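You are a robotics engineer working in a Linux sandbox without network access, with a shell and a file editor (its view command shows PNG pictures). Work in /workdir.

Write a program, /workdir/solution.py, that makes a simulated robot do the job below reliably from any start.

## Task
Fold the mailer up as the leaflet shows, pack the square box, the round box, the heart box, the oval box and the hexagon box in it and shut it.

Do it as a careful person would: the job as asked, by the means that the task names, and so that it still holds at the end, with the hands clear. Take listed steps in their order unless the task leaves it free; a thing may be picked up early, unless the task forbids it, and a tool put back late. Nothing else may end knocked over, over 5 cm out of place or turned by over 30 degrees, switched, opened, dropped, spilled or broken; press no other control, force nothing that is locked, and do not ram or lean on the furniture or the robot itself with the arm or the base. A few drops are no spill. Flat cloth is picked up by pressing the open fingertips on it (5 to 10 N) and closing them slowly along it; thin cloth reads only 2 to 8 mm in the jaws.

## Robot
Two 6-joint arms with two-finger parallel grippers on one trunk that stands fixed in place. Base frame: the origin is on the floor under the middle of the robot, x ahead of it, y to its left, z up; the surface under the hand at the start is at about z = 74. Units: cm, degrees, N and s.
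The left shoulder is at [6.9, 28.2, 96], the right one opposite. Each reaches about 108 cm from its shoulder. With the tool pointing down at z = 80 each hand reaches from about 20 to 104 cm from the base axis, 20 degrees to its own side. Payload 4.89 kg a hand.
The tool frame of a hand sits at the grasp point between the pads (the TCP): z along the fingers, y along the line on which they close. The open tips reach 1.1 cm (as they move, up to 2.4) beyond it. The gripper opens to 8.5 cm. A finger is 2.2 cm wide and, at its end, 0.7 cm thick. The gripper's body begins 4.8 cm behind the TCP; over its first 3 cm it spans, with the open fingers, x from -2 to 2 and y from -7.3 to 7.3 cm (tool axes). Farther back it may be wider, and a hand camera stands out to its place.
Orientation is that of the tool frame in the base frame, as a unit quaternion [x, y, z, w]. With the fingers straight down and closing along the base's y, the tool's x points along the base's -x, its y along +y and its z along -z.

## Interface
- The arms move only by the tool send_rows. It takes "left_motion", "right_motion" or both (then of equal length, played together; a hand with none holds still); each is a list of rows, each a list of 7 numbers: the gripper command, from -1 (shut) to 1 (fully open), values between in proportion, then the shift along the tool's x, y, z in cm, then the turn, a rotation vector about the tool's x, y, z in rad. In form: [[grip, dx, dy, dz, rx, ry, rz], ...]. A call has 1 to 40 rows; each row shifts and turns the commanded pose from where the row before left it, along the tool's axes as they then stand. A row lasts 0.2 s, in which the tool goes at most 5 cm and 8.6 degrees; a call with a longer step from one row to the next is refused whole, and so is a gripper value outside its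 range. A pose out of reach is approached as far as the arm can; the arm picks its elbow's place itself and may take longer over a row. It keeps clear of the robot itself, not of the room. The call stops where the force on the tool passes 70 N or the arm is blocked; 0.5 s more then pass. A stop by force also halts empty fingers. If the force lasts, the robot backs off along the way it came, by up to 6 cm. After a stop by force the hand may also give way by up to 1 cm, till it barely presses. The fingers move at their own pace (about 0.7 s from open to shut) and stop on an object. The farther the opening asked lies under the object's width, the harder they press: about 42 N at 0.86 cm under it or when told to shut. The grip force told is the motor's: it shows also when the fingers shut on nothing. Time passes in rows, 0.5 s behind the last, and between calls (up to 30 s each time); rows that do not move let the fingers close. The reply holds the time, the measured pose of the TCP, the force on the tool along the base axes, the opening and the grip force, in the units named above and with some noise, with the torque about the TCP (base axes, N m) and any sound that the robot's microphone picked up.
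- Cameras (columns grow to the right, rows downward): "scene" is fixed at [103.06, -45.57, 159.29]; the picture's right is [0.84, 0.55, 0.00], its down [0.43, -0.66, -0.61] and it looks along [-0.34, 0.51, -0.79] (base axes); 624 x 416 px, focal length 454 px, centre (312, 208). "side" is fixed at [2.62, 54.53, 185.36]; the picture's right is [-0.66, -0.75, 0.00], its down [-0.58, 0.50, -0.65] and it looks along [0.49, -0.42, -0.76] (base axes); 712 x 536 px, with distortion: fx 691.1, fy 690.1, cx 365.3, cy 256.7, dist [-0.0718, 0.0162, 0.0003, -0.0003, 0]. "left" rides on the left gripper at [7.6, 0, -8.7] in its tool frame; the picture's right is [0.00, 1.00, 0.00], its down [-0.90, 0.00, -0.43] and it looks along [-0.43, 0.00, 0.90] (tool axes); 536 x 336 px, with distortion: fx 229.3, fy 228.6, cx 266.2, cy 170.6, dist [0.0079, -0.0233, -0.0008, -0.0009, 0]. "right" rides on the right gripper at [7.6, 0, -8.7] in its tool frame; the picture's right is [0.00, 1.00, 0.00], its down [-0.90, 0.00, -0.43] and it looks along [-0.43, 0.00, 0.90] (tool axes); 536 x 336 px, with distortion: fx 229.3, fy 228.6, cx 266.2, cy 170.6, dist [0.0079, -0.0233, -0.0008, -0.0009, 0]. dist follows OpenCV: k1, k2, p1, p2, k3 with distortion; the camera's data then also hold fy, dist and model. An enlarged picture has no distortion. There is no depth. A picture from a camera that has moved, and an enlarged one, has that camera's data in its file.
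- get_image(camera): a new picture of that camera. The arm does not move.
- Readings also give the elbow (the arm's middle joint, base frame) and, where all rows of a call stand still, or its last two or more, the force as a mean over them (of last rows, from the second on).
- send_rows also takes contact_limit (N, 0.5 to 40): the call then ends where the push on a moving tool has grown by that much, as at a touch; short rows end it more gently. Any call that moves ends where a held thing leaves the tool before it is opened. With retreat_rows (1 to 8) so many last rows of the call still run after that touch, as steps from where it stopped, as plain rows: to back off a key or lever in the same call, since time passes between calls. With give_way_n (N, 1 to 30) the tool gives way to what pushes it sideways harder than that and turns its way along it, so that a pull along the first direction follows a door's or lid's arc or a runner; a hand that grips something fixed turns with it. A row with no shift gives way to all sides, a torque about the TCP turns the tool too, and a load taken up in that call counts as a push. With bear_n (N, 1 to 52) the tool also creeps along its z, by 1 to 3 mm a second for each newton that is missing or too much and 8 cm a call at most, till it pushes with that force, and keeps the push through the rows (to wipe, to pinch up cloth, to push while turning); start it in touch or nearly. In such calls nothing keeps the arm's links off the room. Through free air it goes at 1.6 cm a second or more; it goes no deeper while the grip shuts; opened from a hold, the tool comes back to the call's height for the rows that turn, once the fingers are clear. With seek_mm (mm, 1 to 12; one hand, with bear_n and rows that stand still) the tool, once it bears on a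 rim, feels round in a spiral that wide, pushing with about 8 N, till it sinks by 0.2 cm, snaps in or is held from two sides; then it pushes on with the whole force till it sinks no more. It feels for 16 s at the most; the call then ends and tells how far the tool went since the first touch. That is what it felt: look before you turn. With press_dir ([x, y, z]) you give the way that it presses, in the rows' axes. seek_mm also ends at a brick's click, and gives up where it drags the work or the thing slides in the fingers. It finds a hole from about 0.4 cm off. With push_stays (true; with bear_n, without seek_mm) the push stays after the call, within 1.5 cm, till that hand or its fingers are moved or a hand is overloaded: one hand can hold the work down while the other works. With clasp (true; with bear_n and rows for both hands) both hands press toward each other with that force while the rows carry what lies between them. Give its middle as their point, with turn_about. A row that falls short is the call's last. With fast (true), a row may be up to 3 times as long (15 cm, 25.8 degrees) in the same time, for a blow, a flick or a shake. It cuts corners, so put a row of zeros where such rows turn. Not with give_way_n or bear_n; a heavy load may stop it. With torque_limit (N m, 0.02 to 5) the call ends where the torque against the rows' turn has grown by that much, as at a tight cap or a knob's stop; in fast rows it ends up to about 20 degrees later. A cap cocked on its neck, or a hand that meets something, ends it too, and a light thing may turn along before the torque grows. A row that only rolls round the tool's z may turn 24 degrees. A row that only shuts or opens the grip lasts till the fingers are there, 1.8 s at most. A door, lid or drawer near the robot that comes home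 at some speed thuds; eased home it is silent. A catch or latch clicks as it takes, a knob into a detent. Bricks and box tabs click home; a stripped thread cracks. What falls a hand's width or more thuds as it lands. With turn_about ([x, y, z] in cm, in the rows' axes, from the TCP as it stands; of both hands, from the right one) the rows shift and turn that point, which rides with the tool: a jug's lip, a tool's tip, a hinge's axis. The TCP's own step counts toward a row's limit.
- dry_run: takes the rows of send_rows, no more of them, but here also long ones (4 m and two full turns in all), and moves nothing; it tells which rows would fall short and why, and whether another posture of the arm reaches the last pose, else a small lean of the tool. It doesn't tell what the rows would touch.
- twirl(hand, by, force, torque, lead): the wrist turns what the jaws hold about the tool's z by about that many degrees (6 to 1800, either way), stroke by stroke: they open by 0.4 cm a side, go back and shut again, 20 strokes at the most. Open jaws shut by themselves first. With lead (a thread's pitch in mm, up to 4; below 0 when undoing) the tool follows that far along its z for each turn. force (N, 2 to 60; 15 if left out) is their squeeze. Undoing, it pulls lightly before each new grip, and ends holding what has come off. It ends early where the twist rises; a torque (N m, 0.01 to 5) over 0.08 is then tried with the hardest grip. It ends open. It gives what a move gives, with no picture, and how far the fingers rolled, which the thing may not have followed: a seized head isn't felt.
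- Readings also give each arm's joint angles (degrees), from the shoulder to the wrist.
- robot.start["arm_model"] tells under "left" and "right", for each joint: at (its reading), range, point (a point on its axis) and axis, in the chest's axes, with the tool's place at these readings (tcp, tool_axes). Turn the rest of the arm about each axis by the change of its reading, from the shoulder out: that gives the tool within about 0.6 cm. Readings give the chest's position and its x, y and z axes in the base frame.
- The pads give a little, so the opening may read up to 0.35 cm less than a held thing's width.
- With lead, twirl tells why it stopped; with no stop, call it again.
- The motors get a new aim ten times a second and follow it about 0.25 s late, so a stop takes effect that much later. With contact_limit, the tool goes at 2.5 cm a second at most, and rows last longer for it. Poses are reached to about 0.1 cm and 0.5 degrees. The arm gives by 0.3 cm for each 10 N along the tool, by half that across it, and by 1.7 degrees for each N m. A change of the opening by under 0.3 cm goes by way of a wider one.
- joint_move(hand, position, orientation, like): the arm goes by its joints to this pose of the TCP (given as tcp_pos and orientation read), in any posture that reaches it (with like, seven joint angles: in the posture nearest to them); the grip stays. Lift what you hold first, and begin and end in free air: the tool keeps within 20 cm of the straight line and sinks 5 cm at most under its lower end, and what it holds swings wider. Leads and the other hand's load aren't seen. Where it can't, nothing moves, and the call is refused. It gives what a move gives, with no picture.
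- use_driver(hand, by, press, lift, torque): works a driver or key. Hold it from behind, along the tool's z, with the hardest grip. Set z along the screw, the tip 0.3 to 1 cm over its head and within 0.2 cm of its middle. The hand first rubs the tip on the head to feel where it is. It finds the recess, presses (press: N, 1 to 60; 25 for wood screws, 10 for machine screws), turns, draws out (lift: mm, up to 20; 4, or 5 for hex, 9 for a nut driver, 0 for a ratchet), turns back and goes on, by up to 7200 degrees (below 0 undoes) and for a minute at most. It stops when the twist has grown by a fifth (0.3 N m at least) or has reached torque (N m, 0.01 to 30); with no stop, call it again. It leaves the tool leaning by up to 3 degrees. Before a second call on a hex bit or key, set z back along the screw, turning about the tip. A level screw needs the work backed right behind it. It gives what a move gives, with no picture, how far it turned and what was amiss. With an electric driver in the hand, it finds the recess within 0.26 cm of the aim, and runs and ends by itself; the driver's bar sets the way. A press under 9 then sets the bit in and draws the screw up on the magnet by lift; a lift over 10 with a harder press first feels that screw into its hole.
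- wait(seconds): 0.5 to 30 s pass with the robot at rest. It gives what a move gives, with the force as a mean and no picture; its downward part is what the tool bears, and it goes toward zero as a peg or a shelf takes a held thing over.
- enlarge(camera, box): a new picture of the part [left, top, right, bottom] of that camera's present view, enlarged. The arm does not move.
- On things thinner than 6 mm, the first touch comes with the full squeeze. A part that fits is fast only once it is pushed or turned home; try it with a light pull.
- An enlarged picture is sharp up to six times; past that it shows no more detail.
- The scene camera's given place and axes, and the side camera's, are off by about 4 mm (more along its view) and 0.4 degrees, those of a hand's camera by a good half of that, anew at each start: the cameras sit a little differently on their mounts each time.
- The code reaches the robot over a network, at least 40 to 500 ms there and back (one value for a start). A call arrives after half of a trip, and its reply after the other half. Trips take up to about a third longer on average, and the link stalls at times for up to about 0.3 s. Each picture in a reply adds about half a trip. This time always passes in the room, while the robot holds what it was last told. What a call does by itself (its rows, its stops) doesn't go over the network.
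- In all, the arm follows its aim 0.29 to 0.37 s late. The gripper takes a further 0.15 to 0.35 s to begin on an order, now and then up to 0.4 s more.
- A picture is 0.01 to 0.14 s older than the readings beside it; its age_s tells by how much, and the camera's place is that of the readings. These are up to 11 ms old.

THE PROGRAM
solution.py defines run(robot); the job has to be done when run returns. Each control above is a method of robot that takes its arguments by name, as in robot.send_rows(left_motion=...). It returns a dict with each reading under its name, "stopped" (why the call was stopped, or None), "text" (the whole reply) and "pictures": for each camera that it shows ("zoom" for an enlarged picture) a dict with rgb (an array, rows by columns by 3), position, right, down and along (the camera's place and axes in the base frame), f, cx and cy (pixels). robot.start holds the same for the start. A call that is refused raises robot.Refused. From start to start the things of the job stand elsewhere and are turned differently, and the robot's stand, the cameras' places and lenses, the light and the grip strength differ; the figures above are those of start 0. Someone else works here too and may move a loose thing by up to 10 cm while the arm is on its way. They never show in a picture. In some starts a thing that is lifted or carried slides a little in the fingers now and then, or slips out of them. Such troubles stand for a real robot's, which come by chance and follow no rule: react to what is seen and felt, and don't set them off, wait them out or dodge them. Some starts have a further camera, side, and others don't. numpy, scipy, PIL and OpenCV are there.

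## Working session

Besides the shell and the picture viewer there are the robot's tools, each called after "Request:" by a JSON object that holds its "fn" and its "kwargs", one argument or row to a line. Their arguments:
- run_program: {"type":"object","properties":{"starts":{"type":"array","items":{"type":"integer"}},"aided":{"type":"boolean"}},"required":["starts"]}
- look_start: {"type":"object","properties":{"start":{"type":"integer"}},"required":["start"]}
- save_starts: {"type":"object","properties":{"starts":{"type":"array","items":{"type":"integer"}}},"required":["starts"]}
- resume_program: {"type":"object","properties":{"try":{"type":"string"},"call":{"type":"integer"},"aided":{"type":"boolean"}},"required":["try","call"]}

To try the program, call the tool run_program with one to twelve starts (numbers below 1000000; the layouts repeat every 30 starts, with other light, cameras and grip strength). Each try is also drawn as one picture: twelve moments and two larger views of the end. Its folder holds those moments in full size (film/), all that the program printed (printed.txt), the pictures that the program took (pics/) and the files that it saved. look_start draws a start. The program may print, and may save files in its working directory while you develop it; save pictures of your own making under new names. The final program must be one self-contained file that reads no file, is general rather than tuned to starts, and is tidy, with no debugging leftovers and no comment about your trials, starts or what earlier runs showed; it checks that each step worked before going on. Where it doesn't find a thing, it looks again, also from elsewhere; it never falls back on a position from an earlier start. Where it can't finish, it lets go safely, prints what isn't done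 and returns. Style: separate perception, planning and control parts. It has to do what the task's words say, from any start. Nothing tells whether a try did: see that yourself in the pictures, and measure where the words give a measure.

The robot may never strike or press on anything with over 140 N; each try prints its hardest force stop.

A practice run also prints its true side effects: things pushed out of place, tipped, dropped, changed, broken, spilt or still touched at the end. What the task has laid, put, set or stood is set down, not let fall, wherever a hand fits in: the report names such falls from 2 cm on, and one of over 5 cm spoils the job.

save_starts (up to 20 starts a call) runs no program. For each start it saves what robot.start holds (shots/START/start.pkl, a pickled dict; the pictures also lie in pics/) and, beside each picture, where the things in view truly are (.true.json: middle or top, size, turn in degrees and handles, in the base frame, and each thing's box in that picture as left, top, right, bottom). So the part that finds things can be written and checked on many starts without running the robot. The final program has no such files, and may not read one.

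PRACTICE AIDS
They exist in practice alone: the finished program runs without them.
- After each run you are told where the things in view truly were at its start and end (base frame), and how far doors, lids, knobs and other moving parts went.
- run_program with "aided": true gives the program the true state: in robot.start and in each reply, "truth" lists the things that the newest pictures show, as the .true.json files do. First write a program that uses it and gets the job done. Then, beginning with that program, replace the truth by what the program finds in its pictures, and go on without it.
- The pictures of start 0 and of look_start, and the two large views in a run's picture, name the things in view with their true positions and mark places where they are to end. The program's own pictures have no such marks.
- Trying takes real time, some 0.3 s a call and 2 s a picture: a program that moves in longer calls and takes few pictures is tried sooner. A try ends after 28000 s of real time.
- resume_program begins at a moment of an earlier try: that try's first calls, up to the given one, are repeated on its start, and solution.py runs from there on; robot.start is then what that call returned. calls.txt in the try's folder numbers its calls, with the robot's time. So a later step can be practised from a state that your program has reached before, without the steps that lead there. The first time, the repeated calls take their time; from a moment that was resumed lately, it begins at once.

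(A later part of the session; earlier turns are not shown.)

```bash
cd /workdir && cat dev/e7.py; cat dev/ck.py; cat build.py
```

```text
def s_drag(A):
    A.locate(); L,F=A.LID,A.FRONT
    A.watch=['side','ear']
    for k in range(3):
        A.drag(A.c+(V(68.1,-9,74)-A.c)*1.2,0)
        A.go(**{F:[A.at((0,-12,20),A.ori((0,-1),(0,-1),20),g=1)]},say=0); A.locate(F)
        if abs(A.c[0]-68.1)<.5: break
def s_sides(A):
    L,F=A.LID,A.FRONT
    A.hold(L,(0,5.5),1,force=40)
    for sx in(-1,1):
        A.lift(F,(sx*9.15,2),(sx,0),4.1,A.ori((-1,0),(0,-1),8),pre=13,top=42)
        A.fold(F,(sx*9.15,0),(sx,0),4.1,A.ori((-1,0),(0,-1),30),160,hold=8)
def s_ears(A):
    L,F=A.LID,A.FRONT
    for sx in(-1,1): A.ear(F,sx,-1,A.ori((0,-1),(0,-1),15))
    A.mv(L,[A.up(L),A.at((0,16,12),A.ori((0,1)))],say=0)
    A.hold(F,(0,-3),-1,force=20)
    for sx in(-1,1): A.ear(L,sx,1,A.ori((0,1),(0,1),15))
    A.mv(F,[A.up(F),A.at((0,-14,16),A.ori((0,-1),(0,-1),20),g=1)],say=0); A.pic(F); A.angles()
def s_front(A):
    L,F=A.LID,A.FRONT
    A.locate(F); A.watch=['wall','front ear','side']
    h=F; pt=V(-HW,0,TIP); O=lambda d:A.ori((0,-1),(0,-1),d)
    A.mv(F,[A.at((0,-18,12),O(0),g=-1)],say=0)
    A.hold(L,(0,-8.3),1,deg=35,force=40)
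    A.lift(F,(0,-11.6),(0,-1),4.3,O(2),pre=15,top=48)
    q=lambda r,z,d:A.at((0,-11.6-r,z),O(d),pt)
    A.mv(h,[q(4.2,.15,3),q(3.8,.3,8),q(3.0,.9,20),q(2.0,1.8,25),q(.7,2.9,25)]+[(None,)]*10,step=.5)
    A.mv(h,[q(2.2,2.2,20),q(5,2,0),q(5,9,0)],step=1.5)
    A.hold(L,(0,3.5),1,force=30)
    R=A.ori((-1,0),(0,-1),30)
    for sx in(-1,1):
        q=lambda x,z:A.at((sx*x,-1,z),R,A.low(R,V(-sx,0,0)))
        A.mv(h,[A.up(h),q(11,9),q(11,2.8)],say=0); A.mv(h,[q(9.0,2.8)]+[(None,)]*4,step=.5); A.mv(h,[q(11,2.8),q(11,9)])
    A.mv(h,[A.at((0,-16.6,9),O(0),pt),A.at((0,-16.6,1),O(0),pt)],say=0)
    H,n=V(0,-7.15,0),V(0,-1,0); Ln=8.75; e=lambda r,z,d=0: A.at(H+n*r+Z*z,O(d),pt)
    P=lambda c,r,d:e(r*cosd(c),r*sind(c),d)
    A.mv(h,[e(7.2,1.1,25),P(20,7.0,25)]+[(None,)]*2,step=.5)
    A.mv(h,[P(35,6.9,25)]+[(None,)]*2,step=.5)
    A.mv(h,[P(45,6.9,25),P(60,6.9,25)]+[(None,)]*2,step=.7)
    A.mv(h,[P(75,6.9,25),P(89,7.0,25)]+[(None,)]*2,step=.7)
    arc=lambda a,r=3.1:e(-r*sind(a)+.15*cosd(a),4.25+r*cosd(a)+.15*sind(a),25-a/6)
    A.mv(h,[arc(a) for a in(15,30,45)]+[(None,)]*2,step=.8)
    A.mv(h,[arc(a) for a in(60,70)]+[(None,)]*15,step=.8)
    A.mv(h,[arc(30),P(75,7.3,25),P(55,9,25),P(50,14,25)],step=1.5)
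    A.zoom('scene',A.W(0,-7,3),12); A.angles()
PX=-4.5
def s_over(A):
    h=A.FRONT
    def O(y,z,t,w):
        R=A.ori((-1,0),(0,-1),t); sg=np.sign((A.M.T@R)[1,1])
        return A.at((PX,y,z),R,V(0,-sg*w/2,tipz(w)),w/4.25-1)
    S=[(None,)]*2
    A.mv(h,[O(-16,9,45,3.2),O(-14,4.2,45,3.2)]+S)
    for y,z,t,w in((-10,4.2,45,3.2),(-7.5,3.7,45,3.2),(-7.4,3.4,30,3.2),(-7.35,3,15,3.2),(-7.35,2.3,0,3.2)):
        A.mv(h,[O(y,z,t,w)]+S,step=.6,turn=4)
    A.mv(h,[O(-7.7,2.3,0,3.2)],say=0);A.mv(h,[(None,None,2.5/4.25-1)])
    A.mv(h,[O(-7.35,1.2,0,2.5)]+S,step=.4)
    A.mv(h,[O(-7.35,1.1,0,1.6)[:2]],say=0); A.mv(h,[(None,None,-1)]); print(A.last[h+'_gripper_force'])
    A.mv(h,[O(-7.35,1.1,0,.95)[:2]+(-1,)]+S)
def s_click(A):
    h,L=A.FRONT,A.LID;S=[(None,)]*2; A.strict=False
    R=A.ori((0,1),(0,1),25); q=lambda z:A.at((6,-6.6,z),R,A.low(R))
    A.mv(L,[A.up(L,9),q(9)]+S)
    A.mv(L,[q(5.5)]+S)
    for z in(3.0,2.5,2.0):
        A.mv(L,[q(z)]+S,step=.5)
        if A.F(L)[2]>42: break
    A.mv(h,[(None,None,.7/4.25-1)]+S)
    A.mv(h,[(None,None,2.2/4.25-1)]+S)
    A.mv(h,[A.up(h,12)]);A.mv(L,[A.up(L,12)])
    A.zoom('scene',A.W(0,-7,3),12); A.angles()
def s_wings(A):
    L,F=A.LID,A.FRONT; A.strict=True
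    A.mv(F,[A.at((0,-14,16),A.ori((0,-1),(0,-1),20),g=-1)],say=0)
    A.mv(L,[A.at((0,22,22),A.ori((0,1),(0,1),10),g=1)],say=0); A.locate(L); A.watch=['wing','flap','back wall','lid']
    A.hold(F,(0,14),-1,deg=20,force=40)
    for sx in(-1,1):
        A.lift(L,(sx*8.7,17.5),(sx,0),3.3,A.ori((-1,0),(0,1),8),pre=13,top=45)
        A.fold(L,(sx*8.7,19.5),(sx,0),3.3,A.ori((-1,0),(0,1),30),170,hold=8)
def s_flap(A):
    L,F=A.LID,A.FRONT
    A.lift(L,(0,24.58),(0,1),3.3,A.ori((0,1),(0,1),2),pre=16,top=48)
    A.fold(L,(0,24.58),(0,1),3.3,A.ori((0,1),(0,1),3),138,hold=4)
    A.mv(F,[A.up(F),A.at((0,-14,16),A.ori((0,-1),(0,-1),20),g=-1)],say=0)
    A.mv(L,[A.at((0,22,22),A.ori((0,1),(0,1),10),g=1)],say=0); A.pic(L); A.angles()
    A.zoom('scene',A.W(0,8,3),22)
def s_back(A):
    L,F=A.LID,A.FRONT; S=[(None,)]*2
    A.mv(F,[A.at((0,-14,16),A.ori((0,-1),(0,-1),20),g=-1)],say=0); A.locate(L); A.watch=['left lid wing','flap','back wall','lid']
    A.hold(F,(2.5,3.5),-1,deg=30,force=40,lx=.6)
    def O(t,o=-5): return A.M@rot(X,-t)@rot(Y,-o)@A.M.T@A.ori((0,-1))
    pt=V(0,0,TIP-1.0); e=lambda y,z,t,g=None:A.at((-8.5,y,z),O(t),pt,g)
    A.mv(L,[A.at((-8.5,20,16),A.ori((-1,0)),g=2.5/4.25-1),e(18,10,43),e(14.9,2.4,43)],say=0)
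    A.mv(L,[(None,None,-1)])
    def P(b,slope):
        q=V(7.15,.15)+4.12*V(cosd(b),sind(b))+3.63*V(cosd(slope),sind(slope))+2.25*V(-sind(slope),cosd(slope))
        return e(*q,43-slope)
    for b in(30,60,80,96): A.mv(L,[P(b-d,(b-d)*.62) for d in(14,7,0)]+S,step=.7)
    A.mv(L,[(None,)]*35)
    A.mv(L,[P(b,58) for b in(80,65,50)]+S,step=1)
    A.strict=False; A.mv(L,[(None,None,2.5/4.25-1)]); A.still(L,3); A.sync(L)
    A.mv(F,[A.up(F),A.at((4,-16,16),A.ori((0,-1),(0,-1),20),g=-1)],say=0)
    A.mv(L,[(A.p[L]+A.M@V(0,-2.5,4),),(A.p[L]+A.M@V(-6,0,14),)])
    A.zoom('scene',A.W(0,8,5),18); A.angles()
def s_unflap(A):
    L,F=A.LID,A.FRONT; S=[(None,)]*2
    A.mv(F,[A.at((0,-14,16),A.ori((0,-1),(0,-1),20),g=-1)],say=0); A.locate(L); A.watch=['flap']
    A.hold(F,(0,14),-1,deg=20,force=30)
    R=A.ori((0,1),(0,1),0); q=lambda y,z:A.at((0,y,z),R,V(HW,0,TIP),-1)
    A.mv(L,[q(22.8,9),q(22.8,1.8)],say=0)
    A.mv(L,[q(24.58+2.2*cosd(a),.3+2.2*sind(a)) for a in(110,90,80,70)]+S*8,step=.5)
    A.mv(L,[q(24,2.2),q(23.5,9)]+S,step=1.5)
    A.mv(F,[A.up(F),A.at((0,-14,16),A.ori((0,-1),(0,-1),20),g=-1)],say=0)
    A.mv(L,[A.at((0,22,22),A.ori((0,1),(0,1),10),g=1)],say=0); A.pic(L); A.angles()
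def s_close(A):
    L,F=A.LID,A.FRONT; S=[(None,)]*2; A.locate(F); A.watch=['wing','flap','back wall','lid','back ear','inner']
    A.still(L,3,say=0); A.sync(L)
    RF=A.ori((0,-1),(0,-1),12); f=lambda y,z:A.at((0,y,z),RF,V(-HW,0,TIP),-1)
    A.mv(F,[f(-6.3,12),f(-6.3,5.4)],say=0); A.mv(F,[f(-6.3,4.1)]+S,step=.5)
    def O(y,z,t):
        R=A.ori((0,1),(0,1),t+10)
        return A.at((0,y,z),R,V(-HW,0,TIP),-1)
    r=9.5
    P=lambda a,t=25,r=r:O(7.15+(4.12+r)*cosd(a)+.15*sind(a),.15+(4.12+r)*sind(a)-.15*cosd(a),t)
    Q=lambda a,t,d=.15:O(7.15+r*cosd(a)+d*sind(a),4.27+r*sind(a)-d*cosd(a),t)
    A.mv(L,[A.at((-14,18,26),A.ori((-1,0)),g=-1),O(27,22,25),P(25,25,13)]+S,say=0)
    A.mv(L,[P(36,25,12.5),P(50,25,11.5),P(65),P(78),P(90)]+[Q(a,25) for a in range(98,151,8)]+S,step=1)
    for a in(156,161,165,169): A.mv(L,[Q(a,25)]+S,step=.7)
    A.zoom('scene',A.W(0,-3,5),12)
    A.mv(F,[f(-6.3,4.9),f(-7.5,5),f(-14,10)],step=1.5)
    for a in(173,177,180): A.mv(L,[Q(a,25)]+S,step=.7)
    A.mv(L,[Q(180,25,-.2)]+S,step=.7)
    A.zoom('scene',A.W(0,0,3),14); A.angles()
    A.mv(L,[(None,)]*20)
    A.mv(L,[Q(175,25)]+S,step=.5)
    A.mv(L,[Q(165,25)]+S,step=.5)
    A.mv(L,[O(12,22,25)]+S,step=1)
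    A.zoom('scene',A.W(0,0,3),14); A.angles()
    A.mv(L,[(None,)]*40,say=0)
    A.zoom('scene',A.W(0,0,3),14); A.angles()
def run(robot):
    A=Job(robot); A.setup()
    stages(A,[('drag',s_drag),('sides',s_sides),('ears',s_ears),('front',s_front),('over',s_over),('click',s_click),('wings',s_wings),('flap',s_flap),('back',s_back),('close',s_close)])
LOUD=['close']
import pickle,base64,contextlib
def stages(A,steps):
    """steps: list of (name,fn); resumes after RESUME name when STATE is set"""
    i0=0
    if STATE:
        st=pickle.loads(base64.b64decode(STATE)); A.__dict__.update(st)
        i0=[n for n,_ in steps].index(FROM)
    for n,f in steps[i0:]:
        pickle.dump({k:v for k,v in A.__dict__.items() if k not in('r','last','truth')},open(f'ck_{n}.pkl','wb'))
        print(f'==== {n} (resume at call {A.n})')
        if n in LOUD: f(A)
        else:
            with open(f'log_{n}.txt','w') as o, contextlib.redirect_stdout(o): f(A)
            print(''.join(open(f'log_{n}.txt').readlines()[-1:]),end='')
        if n==UNTIL: break
    pickle.dump({k:v for k,v in A.__dict__.items() if k not in('r','last','truth')},open(f'ck_END.pkl','wb')); print('END at call',A.n)
"""build.py exp.py [until] [try ckname [from]]"""
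import sys,base64,pickle,glob
exp=sys.argv[1]; until=sys.argv[2] if len(sys.argv)>2 else ''
st='';fr=''
if len(sys.argv)>3:
    d=glob.glob(f'runs/{sys.argv[3]}*')[0]; b=open(f'{d}/ck_{sys.argv[4]}.pkl','rb').read(); st=base64.b64encode(b).decode(); fr=sys.argv[5] if len(sys.argv)>5 else sys.argv[4]
    print('resume',d[5:],'call',pickle.loads(b)['n'])
src=''.join(open(f).read() for f in('dev/lib0.py','dev/lib1.py','dev/ck.py',exp))
open('solution.py','w').write(src+f'\nSTATE={st!r}\nFROM={fr!r}\nUNTIL={until!r}\n')
```

```bash
cd /workdir && cat dev/kin.py; cat tv.py; cat dev/e9.py; cat tmp1.py; ls runs | tail -20; ls runs/043_start5; cat runs/043_start5/printed.txt | tail -50
```

```text
import numpy as np,pickle
from scipy.spatial.transform import Rotation as Rot
MODEL=pickle.load(open('/workdir/shots/5/start.pkl','rb'))['arm_model']; CH=np.array([0,0,96.])
def fk(h,q):
    m=MODEL[h]; R=np.eye(3); t=CH.copy(); P=[];A=[]
    for i in range(7):
        p,a=np.array(m['point'][i]),np.array(m['axis'][i]); P.append(R@p+t); A.append(R@a)
        if i!=2:
            Q=Rot.from_rotvec(a*np.radians(q[i]-m['at'][i])).as_matrix(); t=t+R@(p-Q@p); R=R@Q
    return R@m['tcp']+t,R@np.array(m['tool_axes']).T,np.array(P),np.array(A)
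def ik(h,p,R,q=None):
    q=np.array(MODEL[h]['at'] if q is None else q,float)
    for it in range(60):
        p0,R0,P,A=fk(h,q); e=np.r_[p-p0,Rot.from_matrix(R@R0.T).as_rotvec()*30]
        if np.linalg.norm(e)<.02: break
        J=np.r_[np.cross(A,p0-P).T,A.T*30]; d=J.T@np.linalg.solve(J@J.T+np.eye(6)*1,e); d*=min(1,.3/np.abs(d).max()); q+=np.degrees(d)
        q[3]=max(q[3],2)
    return q,np.linalg.norm(e)
def caps(h,q):
    p,R,P,A=fk(h,q); x,y,z=R.T; u=lambda v:v/np.linalg.norm(v)
    w3=p-24.2*z; a4=u(P[5]-P[4]); a5=u(w3-P[5])
    return dict(fore=(P[3],P[4],4.2),w1=(P[4]-1.5*a4,P[5],4.2),w2=(P[5]-1.5*a5,w3,4.2),w3=(w3-1.5*z,p-10*z,4.2),kn=(p-6.5*z-4.5*y,p-6.5*z+4.5*y,2.1),
      cam=(p-9.7*z+8*x,p-12*z+4*x,2.4),box=(p-9.5*z-4*x,p-12*z-4*x,2.0),fin=(p-5*z,p+1.2*z,1.4))
def seg(a,b,c,d):
    t=np.linspace(0,1,12)[:,None]; P=a+(b-a)*t; s=np.clip((P-c)@(d-c)/((d-c)@(d-c)),0,1)[:,None]; return np.linalg.norm(P-c-s*(d-c),axis=1).min()
def clear(ql,qr):
    L,R=caps('left',ql),caps('right',qr)
    return min((round(seg(a[0],a[1],b[0],b[1])-a[2]-b[2],1),k,j) for k,a in L.items() for j,b in R.items())
import pickle,time,glob,json
exec(open('src/a_model.py').read()+open('src/b_perception.py').read())
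np.set_printoptions(precision=2,suppress=True,linewidth=200)
ims=[]
for n in(3,6,10,13,15,17):
    D=pickle.load(open(f'runs/044_start{n}/views.pkl','rb')); C={h:Camera(h) for h in('left','right')}; T=D['T']
    Vs=[(v[0],View(C[v[1]],v[2]),v) for v in D['views']]
    t=time.time(); sv=[v for k,v,_ in Vs if k=='survey']; tm=TableMap(sv); fr=tm.find_blank(); t1=time.time()-t
    true=vec(*D['c'][:2],np.degrees(np.arctan2(D['M'][1,0],D['M'][0,0]))%180); d=lambda f:np.r_[(f.pose-true)[:2],(f.pose[2]-true[2]+90)%180-90]
    f1,_,q=fit_mailer(sv,fr,{}); t=time.time()
    f2,_,q2=fit_mailer([v for k,v,_ in Vs if k in('calib','survey')],f1,{},calibrate=True)
    print(n,'edge',round(tm.edge,2),fr.mirrored,d(fr),d(f1),round(q,2),d(f2),round(q2,2),'t',round(t1,1),round(time.time()-t,1),C['left'].mount,C['right'].mount)
    print('    single',*[f"{fit_mailer([v],f2,{})[0].pose-f2.pose}" for k,v,_ in Vs if k=='calib'])
    tm.mark_leaflet(f2); t=time.time()
    def err(b,r): 
        if r[1] is None: return 'none'
        off=turn(Z,r[1][2])[:2,:2]@vec(.06,.06) if b[0]=='h' and b[1:3]=='ea' else 0
        return f"{b[:3]} {r[0]:.2f} {r[1][:2]-T[b]['centre'][:2]} {(r[1][2]-T[b]['yaw'])%BOXES[b].period:.0f}"
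    print('    survey',*[err(b,max((find_box(v,b,tm) for v in sv),key=lambda r:r[0])) for b in BOXES],round(time.time()-t,1))
    print('    close ',*[err(k,find_box(v,k,tm)) for k,v,_ in Vs if k in BOXES])
    im=np.dstack([tm.card/np.maximum(tm.seen,1)*255,tm.top*90,(tm.leaflet_distance==0)*255]).astype(np.uint8); ims.append(cv2.resize(im,None,fx=1.5,fy=1.5))
cv2.imwrite('pics/m.png',np.vstack([np.hstack(ims[:3]),np.hstack(ims[3:])]))
def run(robot):
    import pickle
    A=Job(robot); A.setup(); A.strict=False; out=[]; S=[(None,)]*2
    def snap(h,tag): out.append((tag,h,A.pic(h),A.meas(h)))
    A.go(left=[(A.p['left']+Z*4,None,1),(V(70,28,114),DOWN)]+S,right=[(A.p['right']+Z*4,None,1),(V(70,-28,114),DOWN)]+S,say=0)
    snap('left','survey'); T=list(A.truth); snap('right','survey'); T+=A.truth
    A.go(left=[(V(66,40,114),DOWN)],right=[(V(70,-2,114),DOWN)]+S,say=0); snap('right','survey'); T+=A.truth
    T={t['name']:t for t in T}; A.last['truth']=list(T.values()); A.locate()
    c,M=A.c,A.M; mid=A.W(0,6,0); A.M=np.eye(3)
    for h,sd in(('right',-1),('left',1)):
        for d,P in(((-1,0),mid+V(1,0,24)),((0,sd),mid+V(-2,6*sd,22)),((-1,sd),mid+V(-2,12*sd,18))):
            A.mv(h,[(P,A.ori(d))]+S,say=0); snap(h,'calib')
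        for n,t in T.items():
            if n.endswith('box') and t['centre'][1]*sd>0 and t['centre'][0]<97:
                A.mv(h,[(V(t['centre'][0]-2,t['centre'][1],74+14),DOWN)]+S,say=0); snap(h,n); out[-1]+=({t['name']:t for t in A.truth}.get(n),)
        A.mv(h,[(V(66,40*sd,108),DOWN)],say=0)
    pickle.dump(dict(views=out,T=T,c=c,M=M),open('views.pkl','wb'))
import sys; sys.path.insert(0,'dev')
from kin import *
exec(open('dev/lib0.py').read()+open('dev/lib1.py').read())
A=Job.__new__(Job); A.c=V(68.5,-9.1,74); A.M=np.eye(3)
def both(l,r):
    ql,el=ik('left',*l[:2]); qr,er=ik('right',*r[:2]); return clear(ql,qr),round(el,1),round(er,1),int(ql[6]),int(ql[3])
def P(b,slope,t0,o=-5):
    q=V(7.15,.15)+4.12*V(cosd(b),sind(b))+3.63*V(cosd(slope),sind(slope))+2.25*V(-sind(slope),cosd(slope))
    return A.at((-8.5,*q),rot(X,slope-t0)@rot(Y,-o)@A.ori((0,-1)),V(0,0,TIP-1))
def H(xy,cam,lean,d): R=A.ori(cam,lean,d); return A.at((*xy,.3),R,A.low(R))
if __name__=='__main__':
  print('033',[both(P(b,b*.65,30),H((1,3.5),(0,-1),(0,-1),30)) for b in(60,80,94)])
  print('032',both(P(94,49,20,12),H((1,3.5),(0,-1),(0,-1),30)))
  for t0 in(30,40,45):
    for xy,l,d in(((1,3.5),(0,-1),30),((3,3.5),(.6,-1),30),((3,3.5),(1,-1),30),((3,3.5),(1,-.5),25)):
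        print(t0,xy,l,d,both(P(94,58,t0),H(xy,l,l,d)))
  print('click',both(A.at((6,-6.6,4.4),A.ori((0,1),(0,1),25),(HW,0,TIP)),A.at((-4.5,-6.85,1.1),A.ori((-1,0)))))
  print('over',both(A.at((0,3.5,.3),A.ori((0,1),(0,1),25),(HW,0,TIP)),A.at((-4.5,-6,1.1),A.ori((-1,0)))))
  for sx in(-1,1):
    Hh=A.at((0,5.5,.3),A.ori((0,1),(0,1),25),(HW,0,TIP))
    print('side',both(Hh,A.at((sx*14.3,2,0),A.ori((-1,0),(0,-1),8))),both(Hh,A.at((sx*7.2,0,1),A.ori((-1,0),(0,-1),30))))
    Hh=A.at((0,14,.3),A.ori((0,-1),(0,-1),20),(HW,0,TIP))
    print('wing',both(A.at((sx*13,17.5,0),A.ori((-1,0),(0,1),8)),Hh),both(A.at((sx*7.2,19.5,1),A.ori((-1,0),(0,1),30)),Hh))
030_start5
031_start5
032_start5
033_start5
034_start5
035_start5
036_start5
037_start5
038_start5
039_start5
040_start5
041_start5
042_start5
043_start5
044_start10
044_start13
044_start15
044_start17
044_start3
044_start6
calls.txt
ck_END.pkl
ck_back.pkl
ck_close.pkl
ck_flap.pkl
film
film.png
log_back.txt
log_flap.txt
pics
printed.txt
solution.py
==== flap (resume at call 146)
    fw=89.3 iw=86.1 lf=81.6 lfe=89.5 ls=89.7 rfe=89.5 rlw=97.4 rs=89.7 wt=92.9 [-0.1  0.   0.2] 0.0 0
==== back (resume at call 162)
    fw=89.3 iw=86.5 l=-2.5 lbe=85.3 lf=81.6 lfe=89.5 llw=94.1 rfe=89.5 wt=92.5 [ 0.  -0.1  0.1] -1.0 0
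==== close (resume at call 181)
located [68.5 -9.2 74. ] -0.37943670141895325
[185] t=445.9 r p=[-0.05 -7.88  6.6 ] err=[-0.05 -0.01  0.39] re=0.5 F=[-3.69 -1.82 15.2 ] o=0.0 
    iw=86.6 lbe=85.3 llw=94.1 [0.  0.  0.1] -1.0 0
[187] t=460.9 l p=[-0.1   1.72 11.21] err=[-0.1   0.09  0.18] re=0.2 F=[1.09 1.61 0.7 ] o=0.0 
    iw=86.6 l=53.8 lf=81.6 llw=94.1 rlw=97.4 [0.  0.  0.2] -1.0 0
[188] t=462.7 l p=[-0.04  0.94  9.88] err=[-0.04  0.14  0.28] re=0.3 F=[-0.03  4.5   3.6 ] o=0.0 
    iw=86.6 l=65.9 lf=84.8 llw=94.1 rlw=97.4 [0.  0.  0.2] -1.0 0
[189] t=464.3 l p=[-0.13  0.5   8.98] err=[-0.13  0.01  0.15] re=0.1 F=[1.89 2.21 3.5 ] o=0.0 
    bw=90.6 iw=86.6 l=73.5 lf=96.7 llw=94.1 [0.  0.  0.1] -1.0 0
[190] t=465.7 l p=[-0.1   0.34  8.37] err=[-0.1   0.05  0.17] re=0.1 F=[-1.6  -0.21  1.7 ] o=0.0 
    bw=90.6 iw=86.6 l=78.8 lf=96.2 llw=94.1 [0.  0.  0.1] -1.0 0
[191] t=467.1 l p=[-0.1   0.15  7.72] err=[-0.1   0.02  0.16] re=0.2 F=[ 0.2 -0.1  1.4] o=0.0 
    bw=90.6 iw=86.6 l=83.7 lf=94.7 llw=94.1 [0.  0.  0.1] -1.0 0
[193] t=469.8 r p=[ -0.2  -15.53  12.01] err=[-0.2   0.04 -0.1 ] re=0.5 F=[-0.1 -0.2  0.1] o=0.0 
    bw=90.5 iw=86.6 l=84.2 lf=94.4 llw=94.1 rlw=97.4 [0.  0.  0.1] -1.0 0
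[194] t=471.2 l p=[-0.18 -0.01  6.98] err=[-0.18 -0.02  0.08] re=0.2 F=[0.09 0.9  0.8 ] o=0.0 
    bw=90.3 iw=86.6 l=89.8 lf=90.4 llw=94.1 rlw=97.4 [0.  0.  0.1] -1.0 0
[195] t=472.6 l p=[-0.09 -0.06  6.6 ] err=[-0.09 -0.    0.36] re=0.1 F=[-1.2  -0.11  6.6 ] o=0.0 
    bw=90.3 iw=86.6 l=92.6 lf=87.8 llw=94.1 rlw=97.4 [ 0.1 -0.1  0.1] -1.0 0
[196] t=474.0 l p=[-0.09 -0.05  6.57] err=[-0.09  0.03  0.82] re=0.3 F=[-3.21  1.88 13.4 ] o=0.0 
    bw=90.3 iw=86.6 l=92.5 lf=87.8 llw=94.1 rlw=97.4 [ 0.1 -0.1  0.1] -1.0 0
[197] t=475.4 l p=[-0.09 -0.05  6.55] err=[-0.09  0.03  1.15] re=0.4 F=[-6.21  1.96 20.6 ] o=0.0 
    bw=90.5 iw=86.6 l=92.4 lf=88.0 llw=94.1 rlw=97.4 [ 0.1 -0.1  0.1] -1.0 0
    bw=90.5 fw=89.3 iw=86.6 l=92.4 lf=88.0 llw=94.1 ls=89.4 rlw=97.4 wt=92.4 [ 0.1 -0.1  0.1] -1.0 0
[199] t=480.5 l p=[-0.06 -0.06  6.55] err=[-0.06  0.02  1.15] re=0.5 F=[-4.51  0.97 22.2 ] o=0.0 
    bw=90.5 iw=86.6 l=92.4 lf=88.0 llw=94.1 rlw=97.4 [ 0.1 -0.1  0.1] -1.0 0
[200] t=482.3 l p=[-0.05 -0.04  6.65] err=[-0.05 -0.01  0.08] re=0.2 F=[0.5 0.3 0. ] o=0.0 
    bw=89.5 iw=86.6 l=92.9 lf=87.2 llw=94.1 rlw=97.4 [0.1 0.  0.1] -1.0 0
[201] t=484.3 l p=[-0.04  0.23  8.29] err=[-0.04 -0.05  0.09] re=0.2 F=[-0.1  0.6 -0.1] o=0.0 
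    bw=86.5 iw=86.6 l=88.8 lf=89.0 llw=94.1 rlw=97.4 [0.1 0.  0.1] -1.0 0
[202] t=489.7 l p=[-0.1  14.2  23.39] err=[-0.1  -0.07  0.06] re=0.2 F=[-0.1  0.3  0.4] o=0.0 
    iw=86.6 l=88.8 lf=89.0 llw=94.1 rlw=97.4 [0.1 0.  0.1] -1.0 0
    fw=89.3 iw=86.6 l=88.8 lf=89.0 lfe=89.5 llw=94.1 rfe=89.5 rlw=97.4 wt=92.4 [0.1 0.  0.1] -1.0 0
    fw=89.3 iw=86.6 l=88.8 lf=89.0 lfe=89.5 llw=94.1 rfe=89.5 rlw=97.4 wt=92.4 [0.1 0.  0.1] -1.0 0
END at call 205
```

```bash
cd /workdir && python3 -c "
import pickle,json,numpy as np
s=pickle.load(open('shots/0/start.pkl','rb'))
print(s.keys()); print(s['arm_model']); print(s['text'][:1500])
"; cat shots/0/pics/000_scene.true.json | head -c 5000
```

```text
dict_keys(['stopped', 'text', 't', 'left_tcp_pos', 'left_orientation', 'left_wrist_force', 'left_moment', 'left_opening', 'left_gripper_force', 'left_joint angles', 'left_elbow', 'right_tcp_pos', 'right_orientation', 'right_wrist_force', 'right_moment', 'right_opening', 'right_gripper_force', 'right_joint angles', 'right_elbow', 'chest position', 'chest axes', 'pictures', 'arm_model'])
{'left': {'at': [-3.93, 7.77, 0.0, 100.83, 108.61, 89.98, -3.91], 'range': [[-170.0, 170.0], [-95.0, 112.0], [0.0, 0.0], [2.0, 164.0], [-66.0, 273.0], [-170.0, 170.0], [-175.0, 175.0]], 'point': [[6.0, 42.0, 0.0], [6.95, 28.23, 0.0], [6.95, 28.23, 0.0], [11.78, 41.69, 42.11], [48.85, 44.24, 29.61], [49.71, 31.57, 29.61], [59.69, 32.25, 19.61]], 'axis': [[0.0, 0.0, -1.0], [-0.0685, 0.9977, 0.0], [0.0, 0.0, 0.0], [-0.0685, 0.9977, 0.0], [0.0685, -0.9977, 0.0], [0.9977, 0.0685, 0.0002], [-0.0003, 0.0003, 1.0]], 'slides': [False, False, False, False, False, False, False], 'tcp': [59.7, 32.25, 5.41], 'tool_axes': [[-1.0, -0.0002, -0.0003], [-0.0002, 1.0, -0.0003], [0.0003, -0.0003, -1.0]]}, 'right': {'at':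 [-5.14, 15.71, 0.0, 87.92, 103.63, 90.01, -5.14], 'range': [[-170.0, 170.0], [-95.0, 112.0], [0.0, 0.0], [2.0, 164.0], [-66.0, 273.0], [-170.0, 170.0], [-175.0, 175.0]], 'point': [[6.0, -42.0, 0.0], [7.24, -28.26, 0.0], [7.24, -28.26, 0.0], [17.52, -42.33, 40.91], [55.47, -45.75, 31.68], [56.61, -33.1, 31.68], [66.57, -34.0, 21.68]], 'axis': [[0.0, 0.0, 1.0], [0.0896, 0.996, 0.0], [0.0, 0.0, 0.0], [0.0896, 0.996, 0.0], [-0.0896, -0.996, 0.0], [-0.996, 0.0896, -0.0001], [0.0001, -0.0002, -1.0]], 'slides': [False, False, False, False, False, False, False], 'tcp': [66.57, -34.0, 7.47], 'tool_axes': [[-1.0, 0.0, -0.0001], [0.0, 1.0, -0.0002], [0.0001, -0.0002, -1.0]]}}
t: 0.0
left_tcp_pos: [59.7, 32.23, 101.42]
left_orientation: [0.0, 1.0, 0.0, 0.0]
left_wrist_force: [0.6, 0.1, 0.4]
left_moment: [-0.02, 0.02, 0.01]
left_opening: 8.5
left_gripper_force: 0.0
left_joint angles: [-3.9, 7.8, 0.0, 100.8, 108.6, 90.0, -3.9]
left_elbow: [11.8, 41.5, 138.32]
right_tcp_pos: [66.58, -34.01, 103.46]
right_orientation: [0.0, 1.0, 0.0, 0.0]
right_wrist_force: [0.5, -0.2, 0.5]
right_moment: [-0.01, 0.0, -0.02]
right_opening: 8.55
right_gripper_force: 0.1
right_joint angles: [-5.1, 15.7, 0.0, 87.9, 103.6, 90.0, -5.1]
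right_elbow: [17.5, -42.43, 136.8]
chest position: [0.01, 0.0, 95.98]
chest axes: [[1.0, 0.0, 0.0], [0.0, 1.0, 0.0], [0.0, 0.0, 1.0]]
{"time_s": 0.0, "things": [{"name": "mailer", "centre": [78.9, -3.2, 74.1], "size": [18.3, 14.3, 0.3], "yaw": 31.0, "tilt": 0, "foot_top_z": [74.0, 74.3], "box": [280, 238, 371, 301]}, {"name": "square box", "centre": [95.1, -18.7, 75.5], "size": [4.2, 4.2, 3.0], "yaw": -179.0, "tilt": 0, "foot_top_z": [74.0, 77.0], "box": [341, 352, 373, 389]}, {"name": "mailer inside", "top": [78.8, -3.1, 74.3], "size": [15.6, 10.6], "yaw": 31.0}, {"name": "round box", "centre": [73.8, 33.0, 75.5], "size": [4.4, 4.4, 3.0], "yaw": -81.0, "tilt": 0, "foot_top_z": [74.0, 77.0], "box": [376, 142, 395, 162]}, {"name": "heart box", "centre": [64.2, -23.0, 75.3], "size": [5.0, 4.6, 2.6], "yaw": -85.0, "tilt": 0, "foot_top_z": [74.0, 76.6], "box": [200, 291, 226, 319]}, {"name": "oval box", "centre": [67.6, 43.4, 75.4], "size": [5.4, 3.6, 2.8], "yaw": 8.0, "tilt": 0, "foot_top_z": [74.0, 76.8], "box": [372, 111, 393, 129]}, {"name": "hexagon box", "centre": [75.0, -30.2, 75.5], "size": [5.0, 4.3, 3.0], "yaw": 77.0, "tilt": 0, "foot_top_z": [74.0, 77.0], "box": [216, 347, 243, 379]}, {"name": "mailer lid flap", "centre": [65.6, 19.3, 74.1], "handles": [[65.1, 20.1, 74.1]], "moves": "turns", "axis": [0.86, 0.51, 0.0], "pivot": [66.4, 17.9, 74.1], "now": 0.0, "shut_open": [90.0, 0.0], "box": [296, 170, 363, 182]}, {"name": "mailer left front ear", "centre": [74.0, -17.0, 74.1], "handles": [[75.7, -18.3, 74.1]], "moves": "turns", "axis": [-0.86, -0.51, 0.0], "pivot": [72.6, -14.8, 74.1], "now": -0.0, "shut_open": [90.0, 0.0], "box": [259, 295, 279, 321]}, {"name": "mailer lid", "centre": [69.8, 12.2, 74.1], "moves": "turns", "axis": [0.86, 0.51, 0.0], "pivot": [73.2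, 6.5, 74.1], "now": -0.0, "shut_open": [90.0, 0.0], "box": [289, 179, 366, 226]}, {"name": "mailer right lid wing", "centre": [78.5, 17.6, 74.1], "handles": [[78.8, 18.9, 74.1]], "moves": "turns", "axis": [0.51, -0.86, 0.0], "pivot": [77.3, 16.6, 74.1], "now": 0.0, "shut_open": [90.0, 0.0], "box": [365, 184, 380, 225]}, {"name": "mailer left lid wing", "centre": [60.8, 7.2, 74.1], "handles": [[59.5, 7.5, 74.1]], "moves": "turns", "axis": [-0.51, 0.86, 0.0], "pivot": [62.3, 7.8, 74.1], "now": 0.0, "shut_open": [90.0, 0.0], "box": [277, 182, 293, 222]}, {"name": "mailer left side", "centre": [69.2, -8.9, 74.1], "moves": "turns", "axis": [-0.51, 0.86, 0.0], "pivot": [71.0, -7.9, 74.1], "now": 0.0, "shut_open": [90.0, 0.0], "box": [260, 239, 286, 296]}, {"name": "mailer inner wall", "centre": [86.0, -15.3, 74.1], "handles": [[86.6, -16.3, 74.1]], "moves": "turns", "axis": [-0.86, -0.51, 0.0], "pivot": [84.9, -13.5, 74.1], "now": 0.0, "shut_open": [90.0, 0.0], "box": [279, 319, 370, 344]}, {"name": "mailer wall top", "centre": [84.8, -13.2, 74.1], "moves": "turns", "axis": [-0.86, -0.51, 0.0], "pivot": [84.6, -12.9, 74.1], "now": -0.0, "shut_open": [90.0, 0.0], "box": [279, 316, 370, 323]}, {"name": "mailer front wall", "centre": [83.6, -11.2, 74.1], "moves": "turns", "axis": [-0.86, -0.51, 0.0], "pivot": [82.5, -9.4, 74.1], "now": -0.0, "shut_open": [90.0, 0.0], "box": [277, 297, 372, 321]}]}
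```

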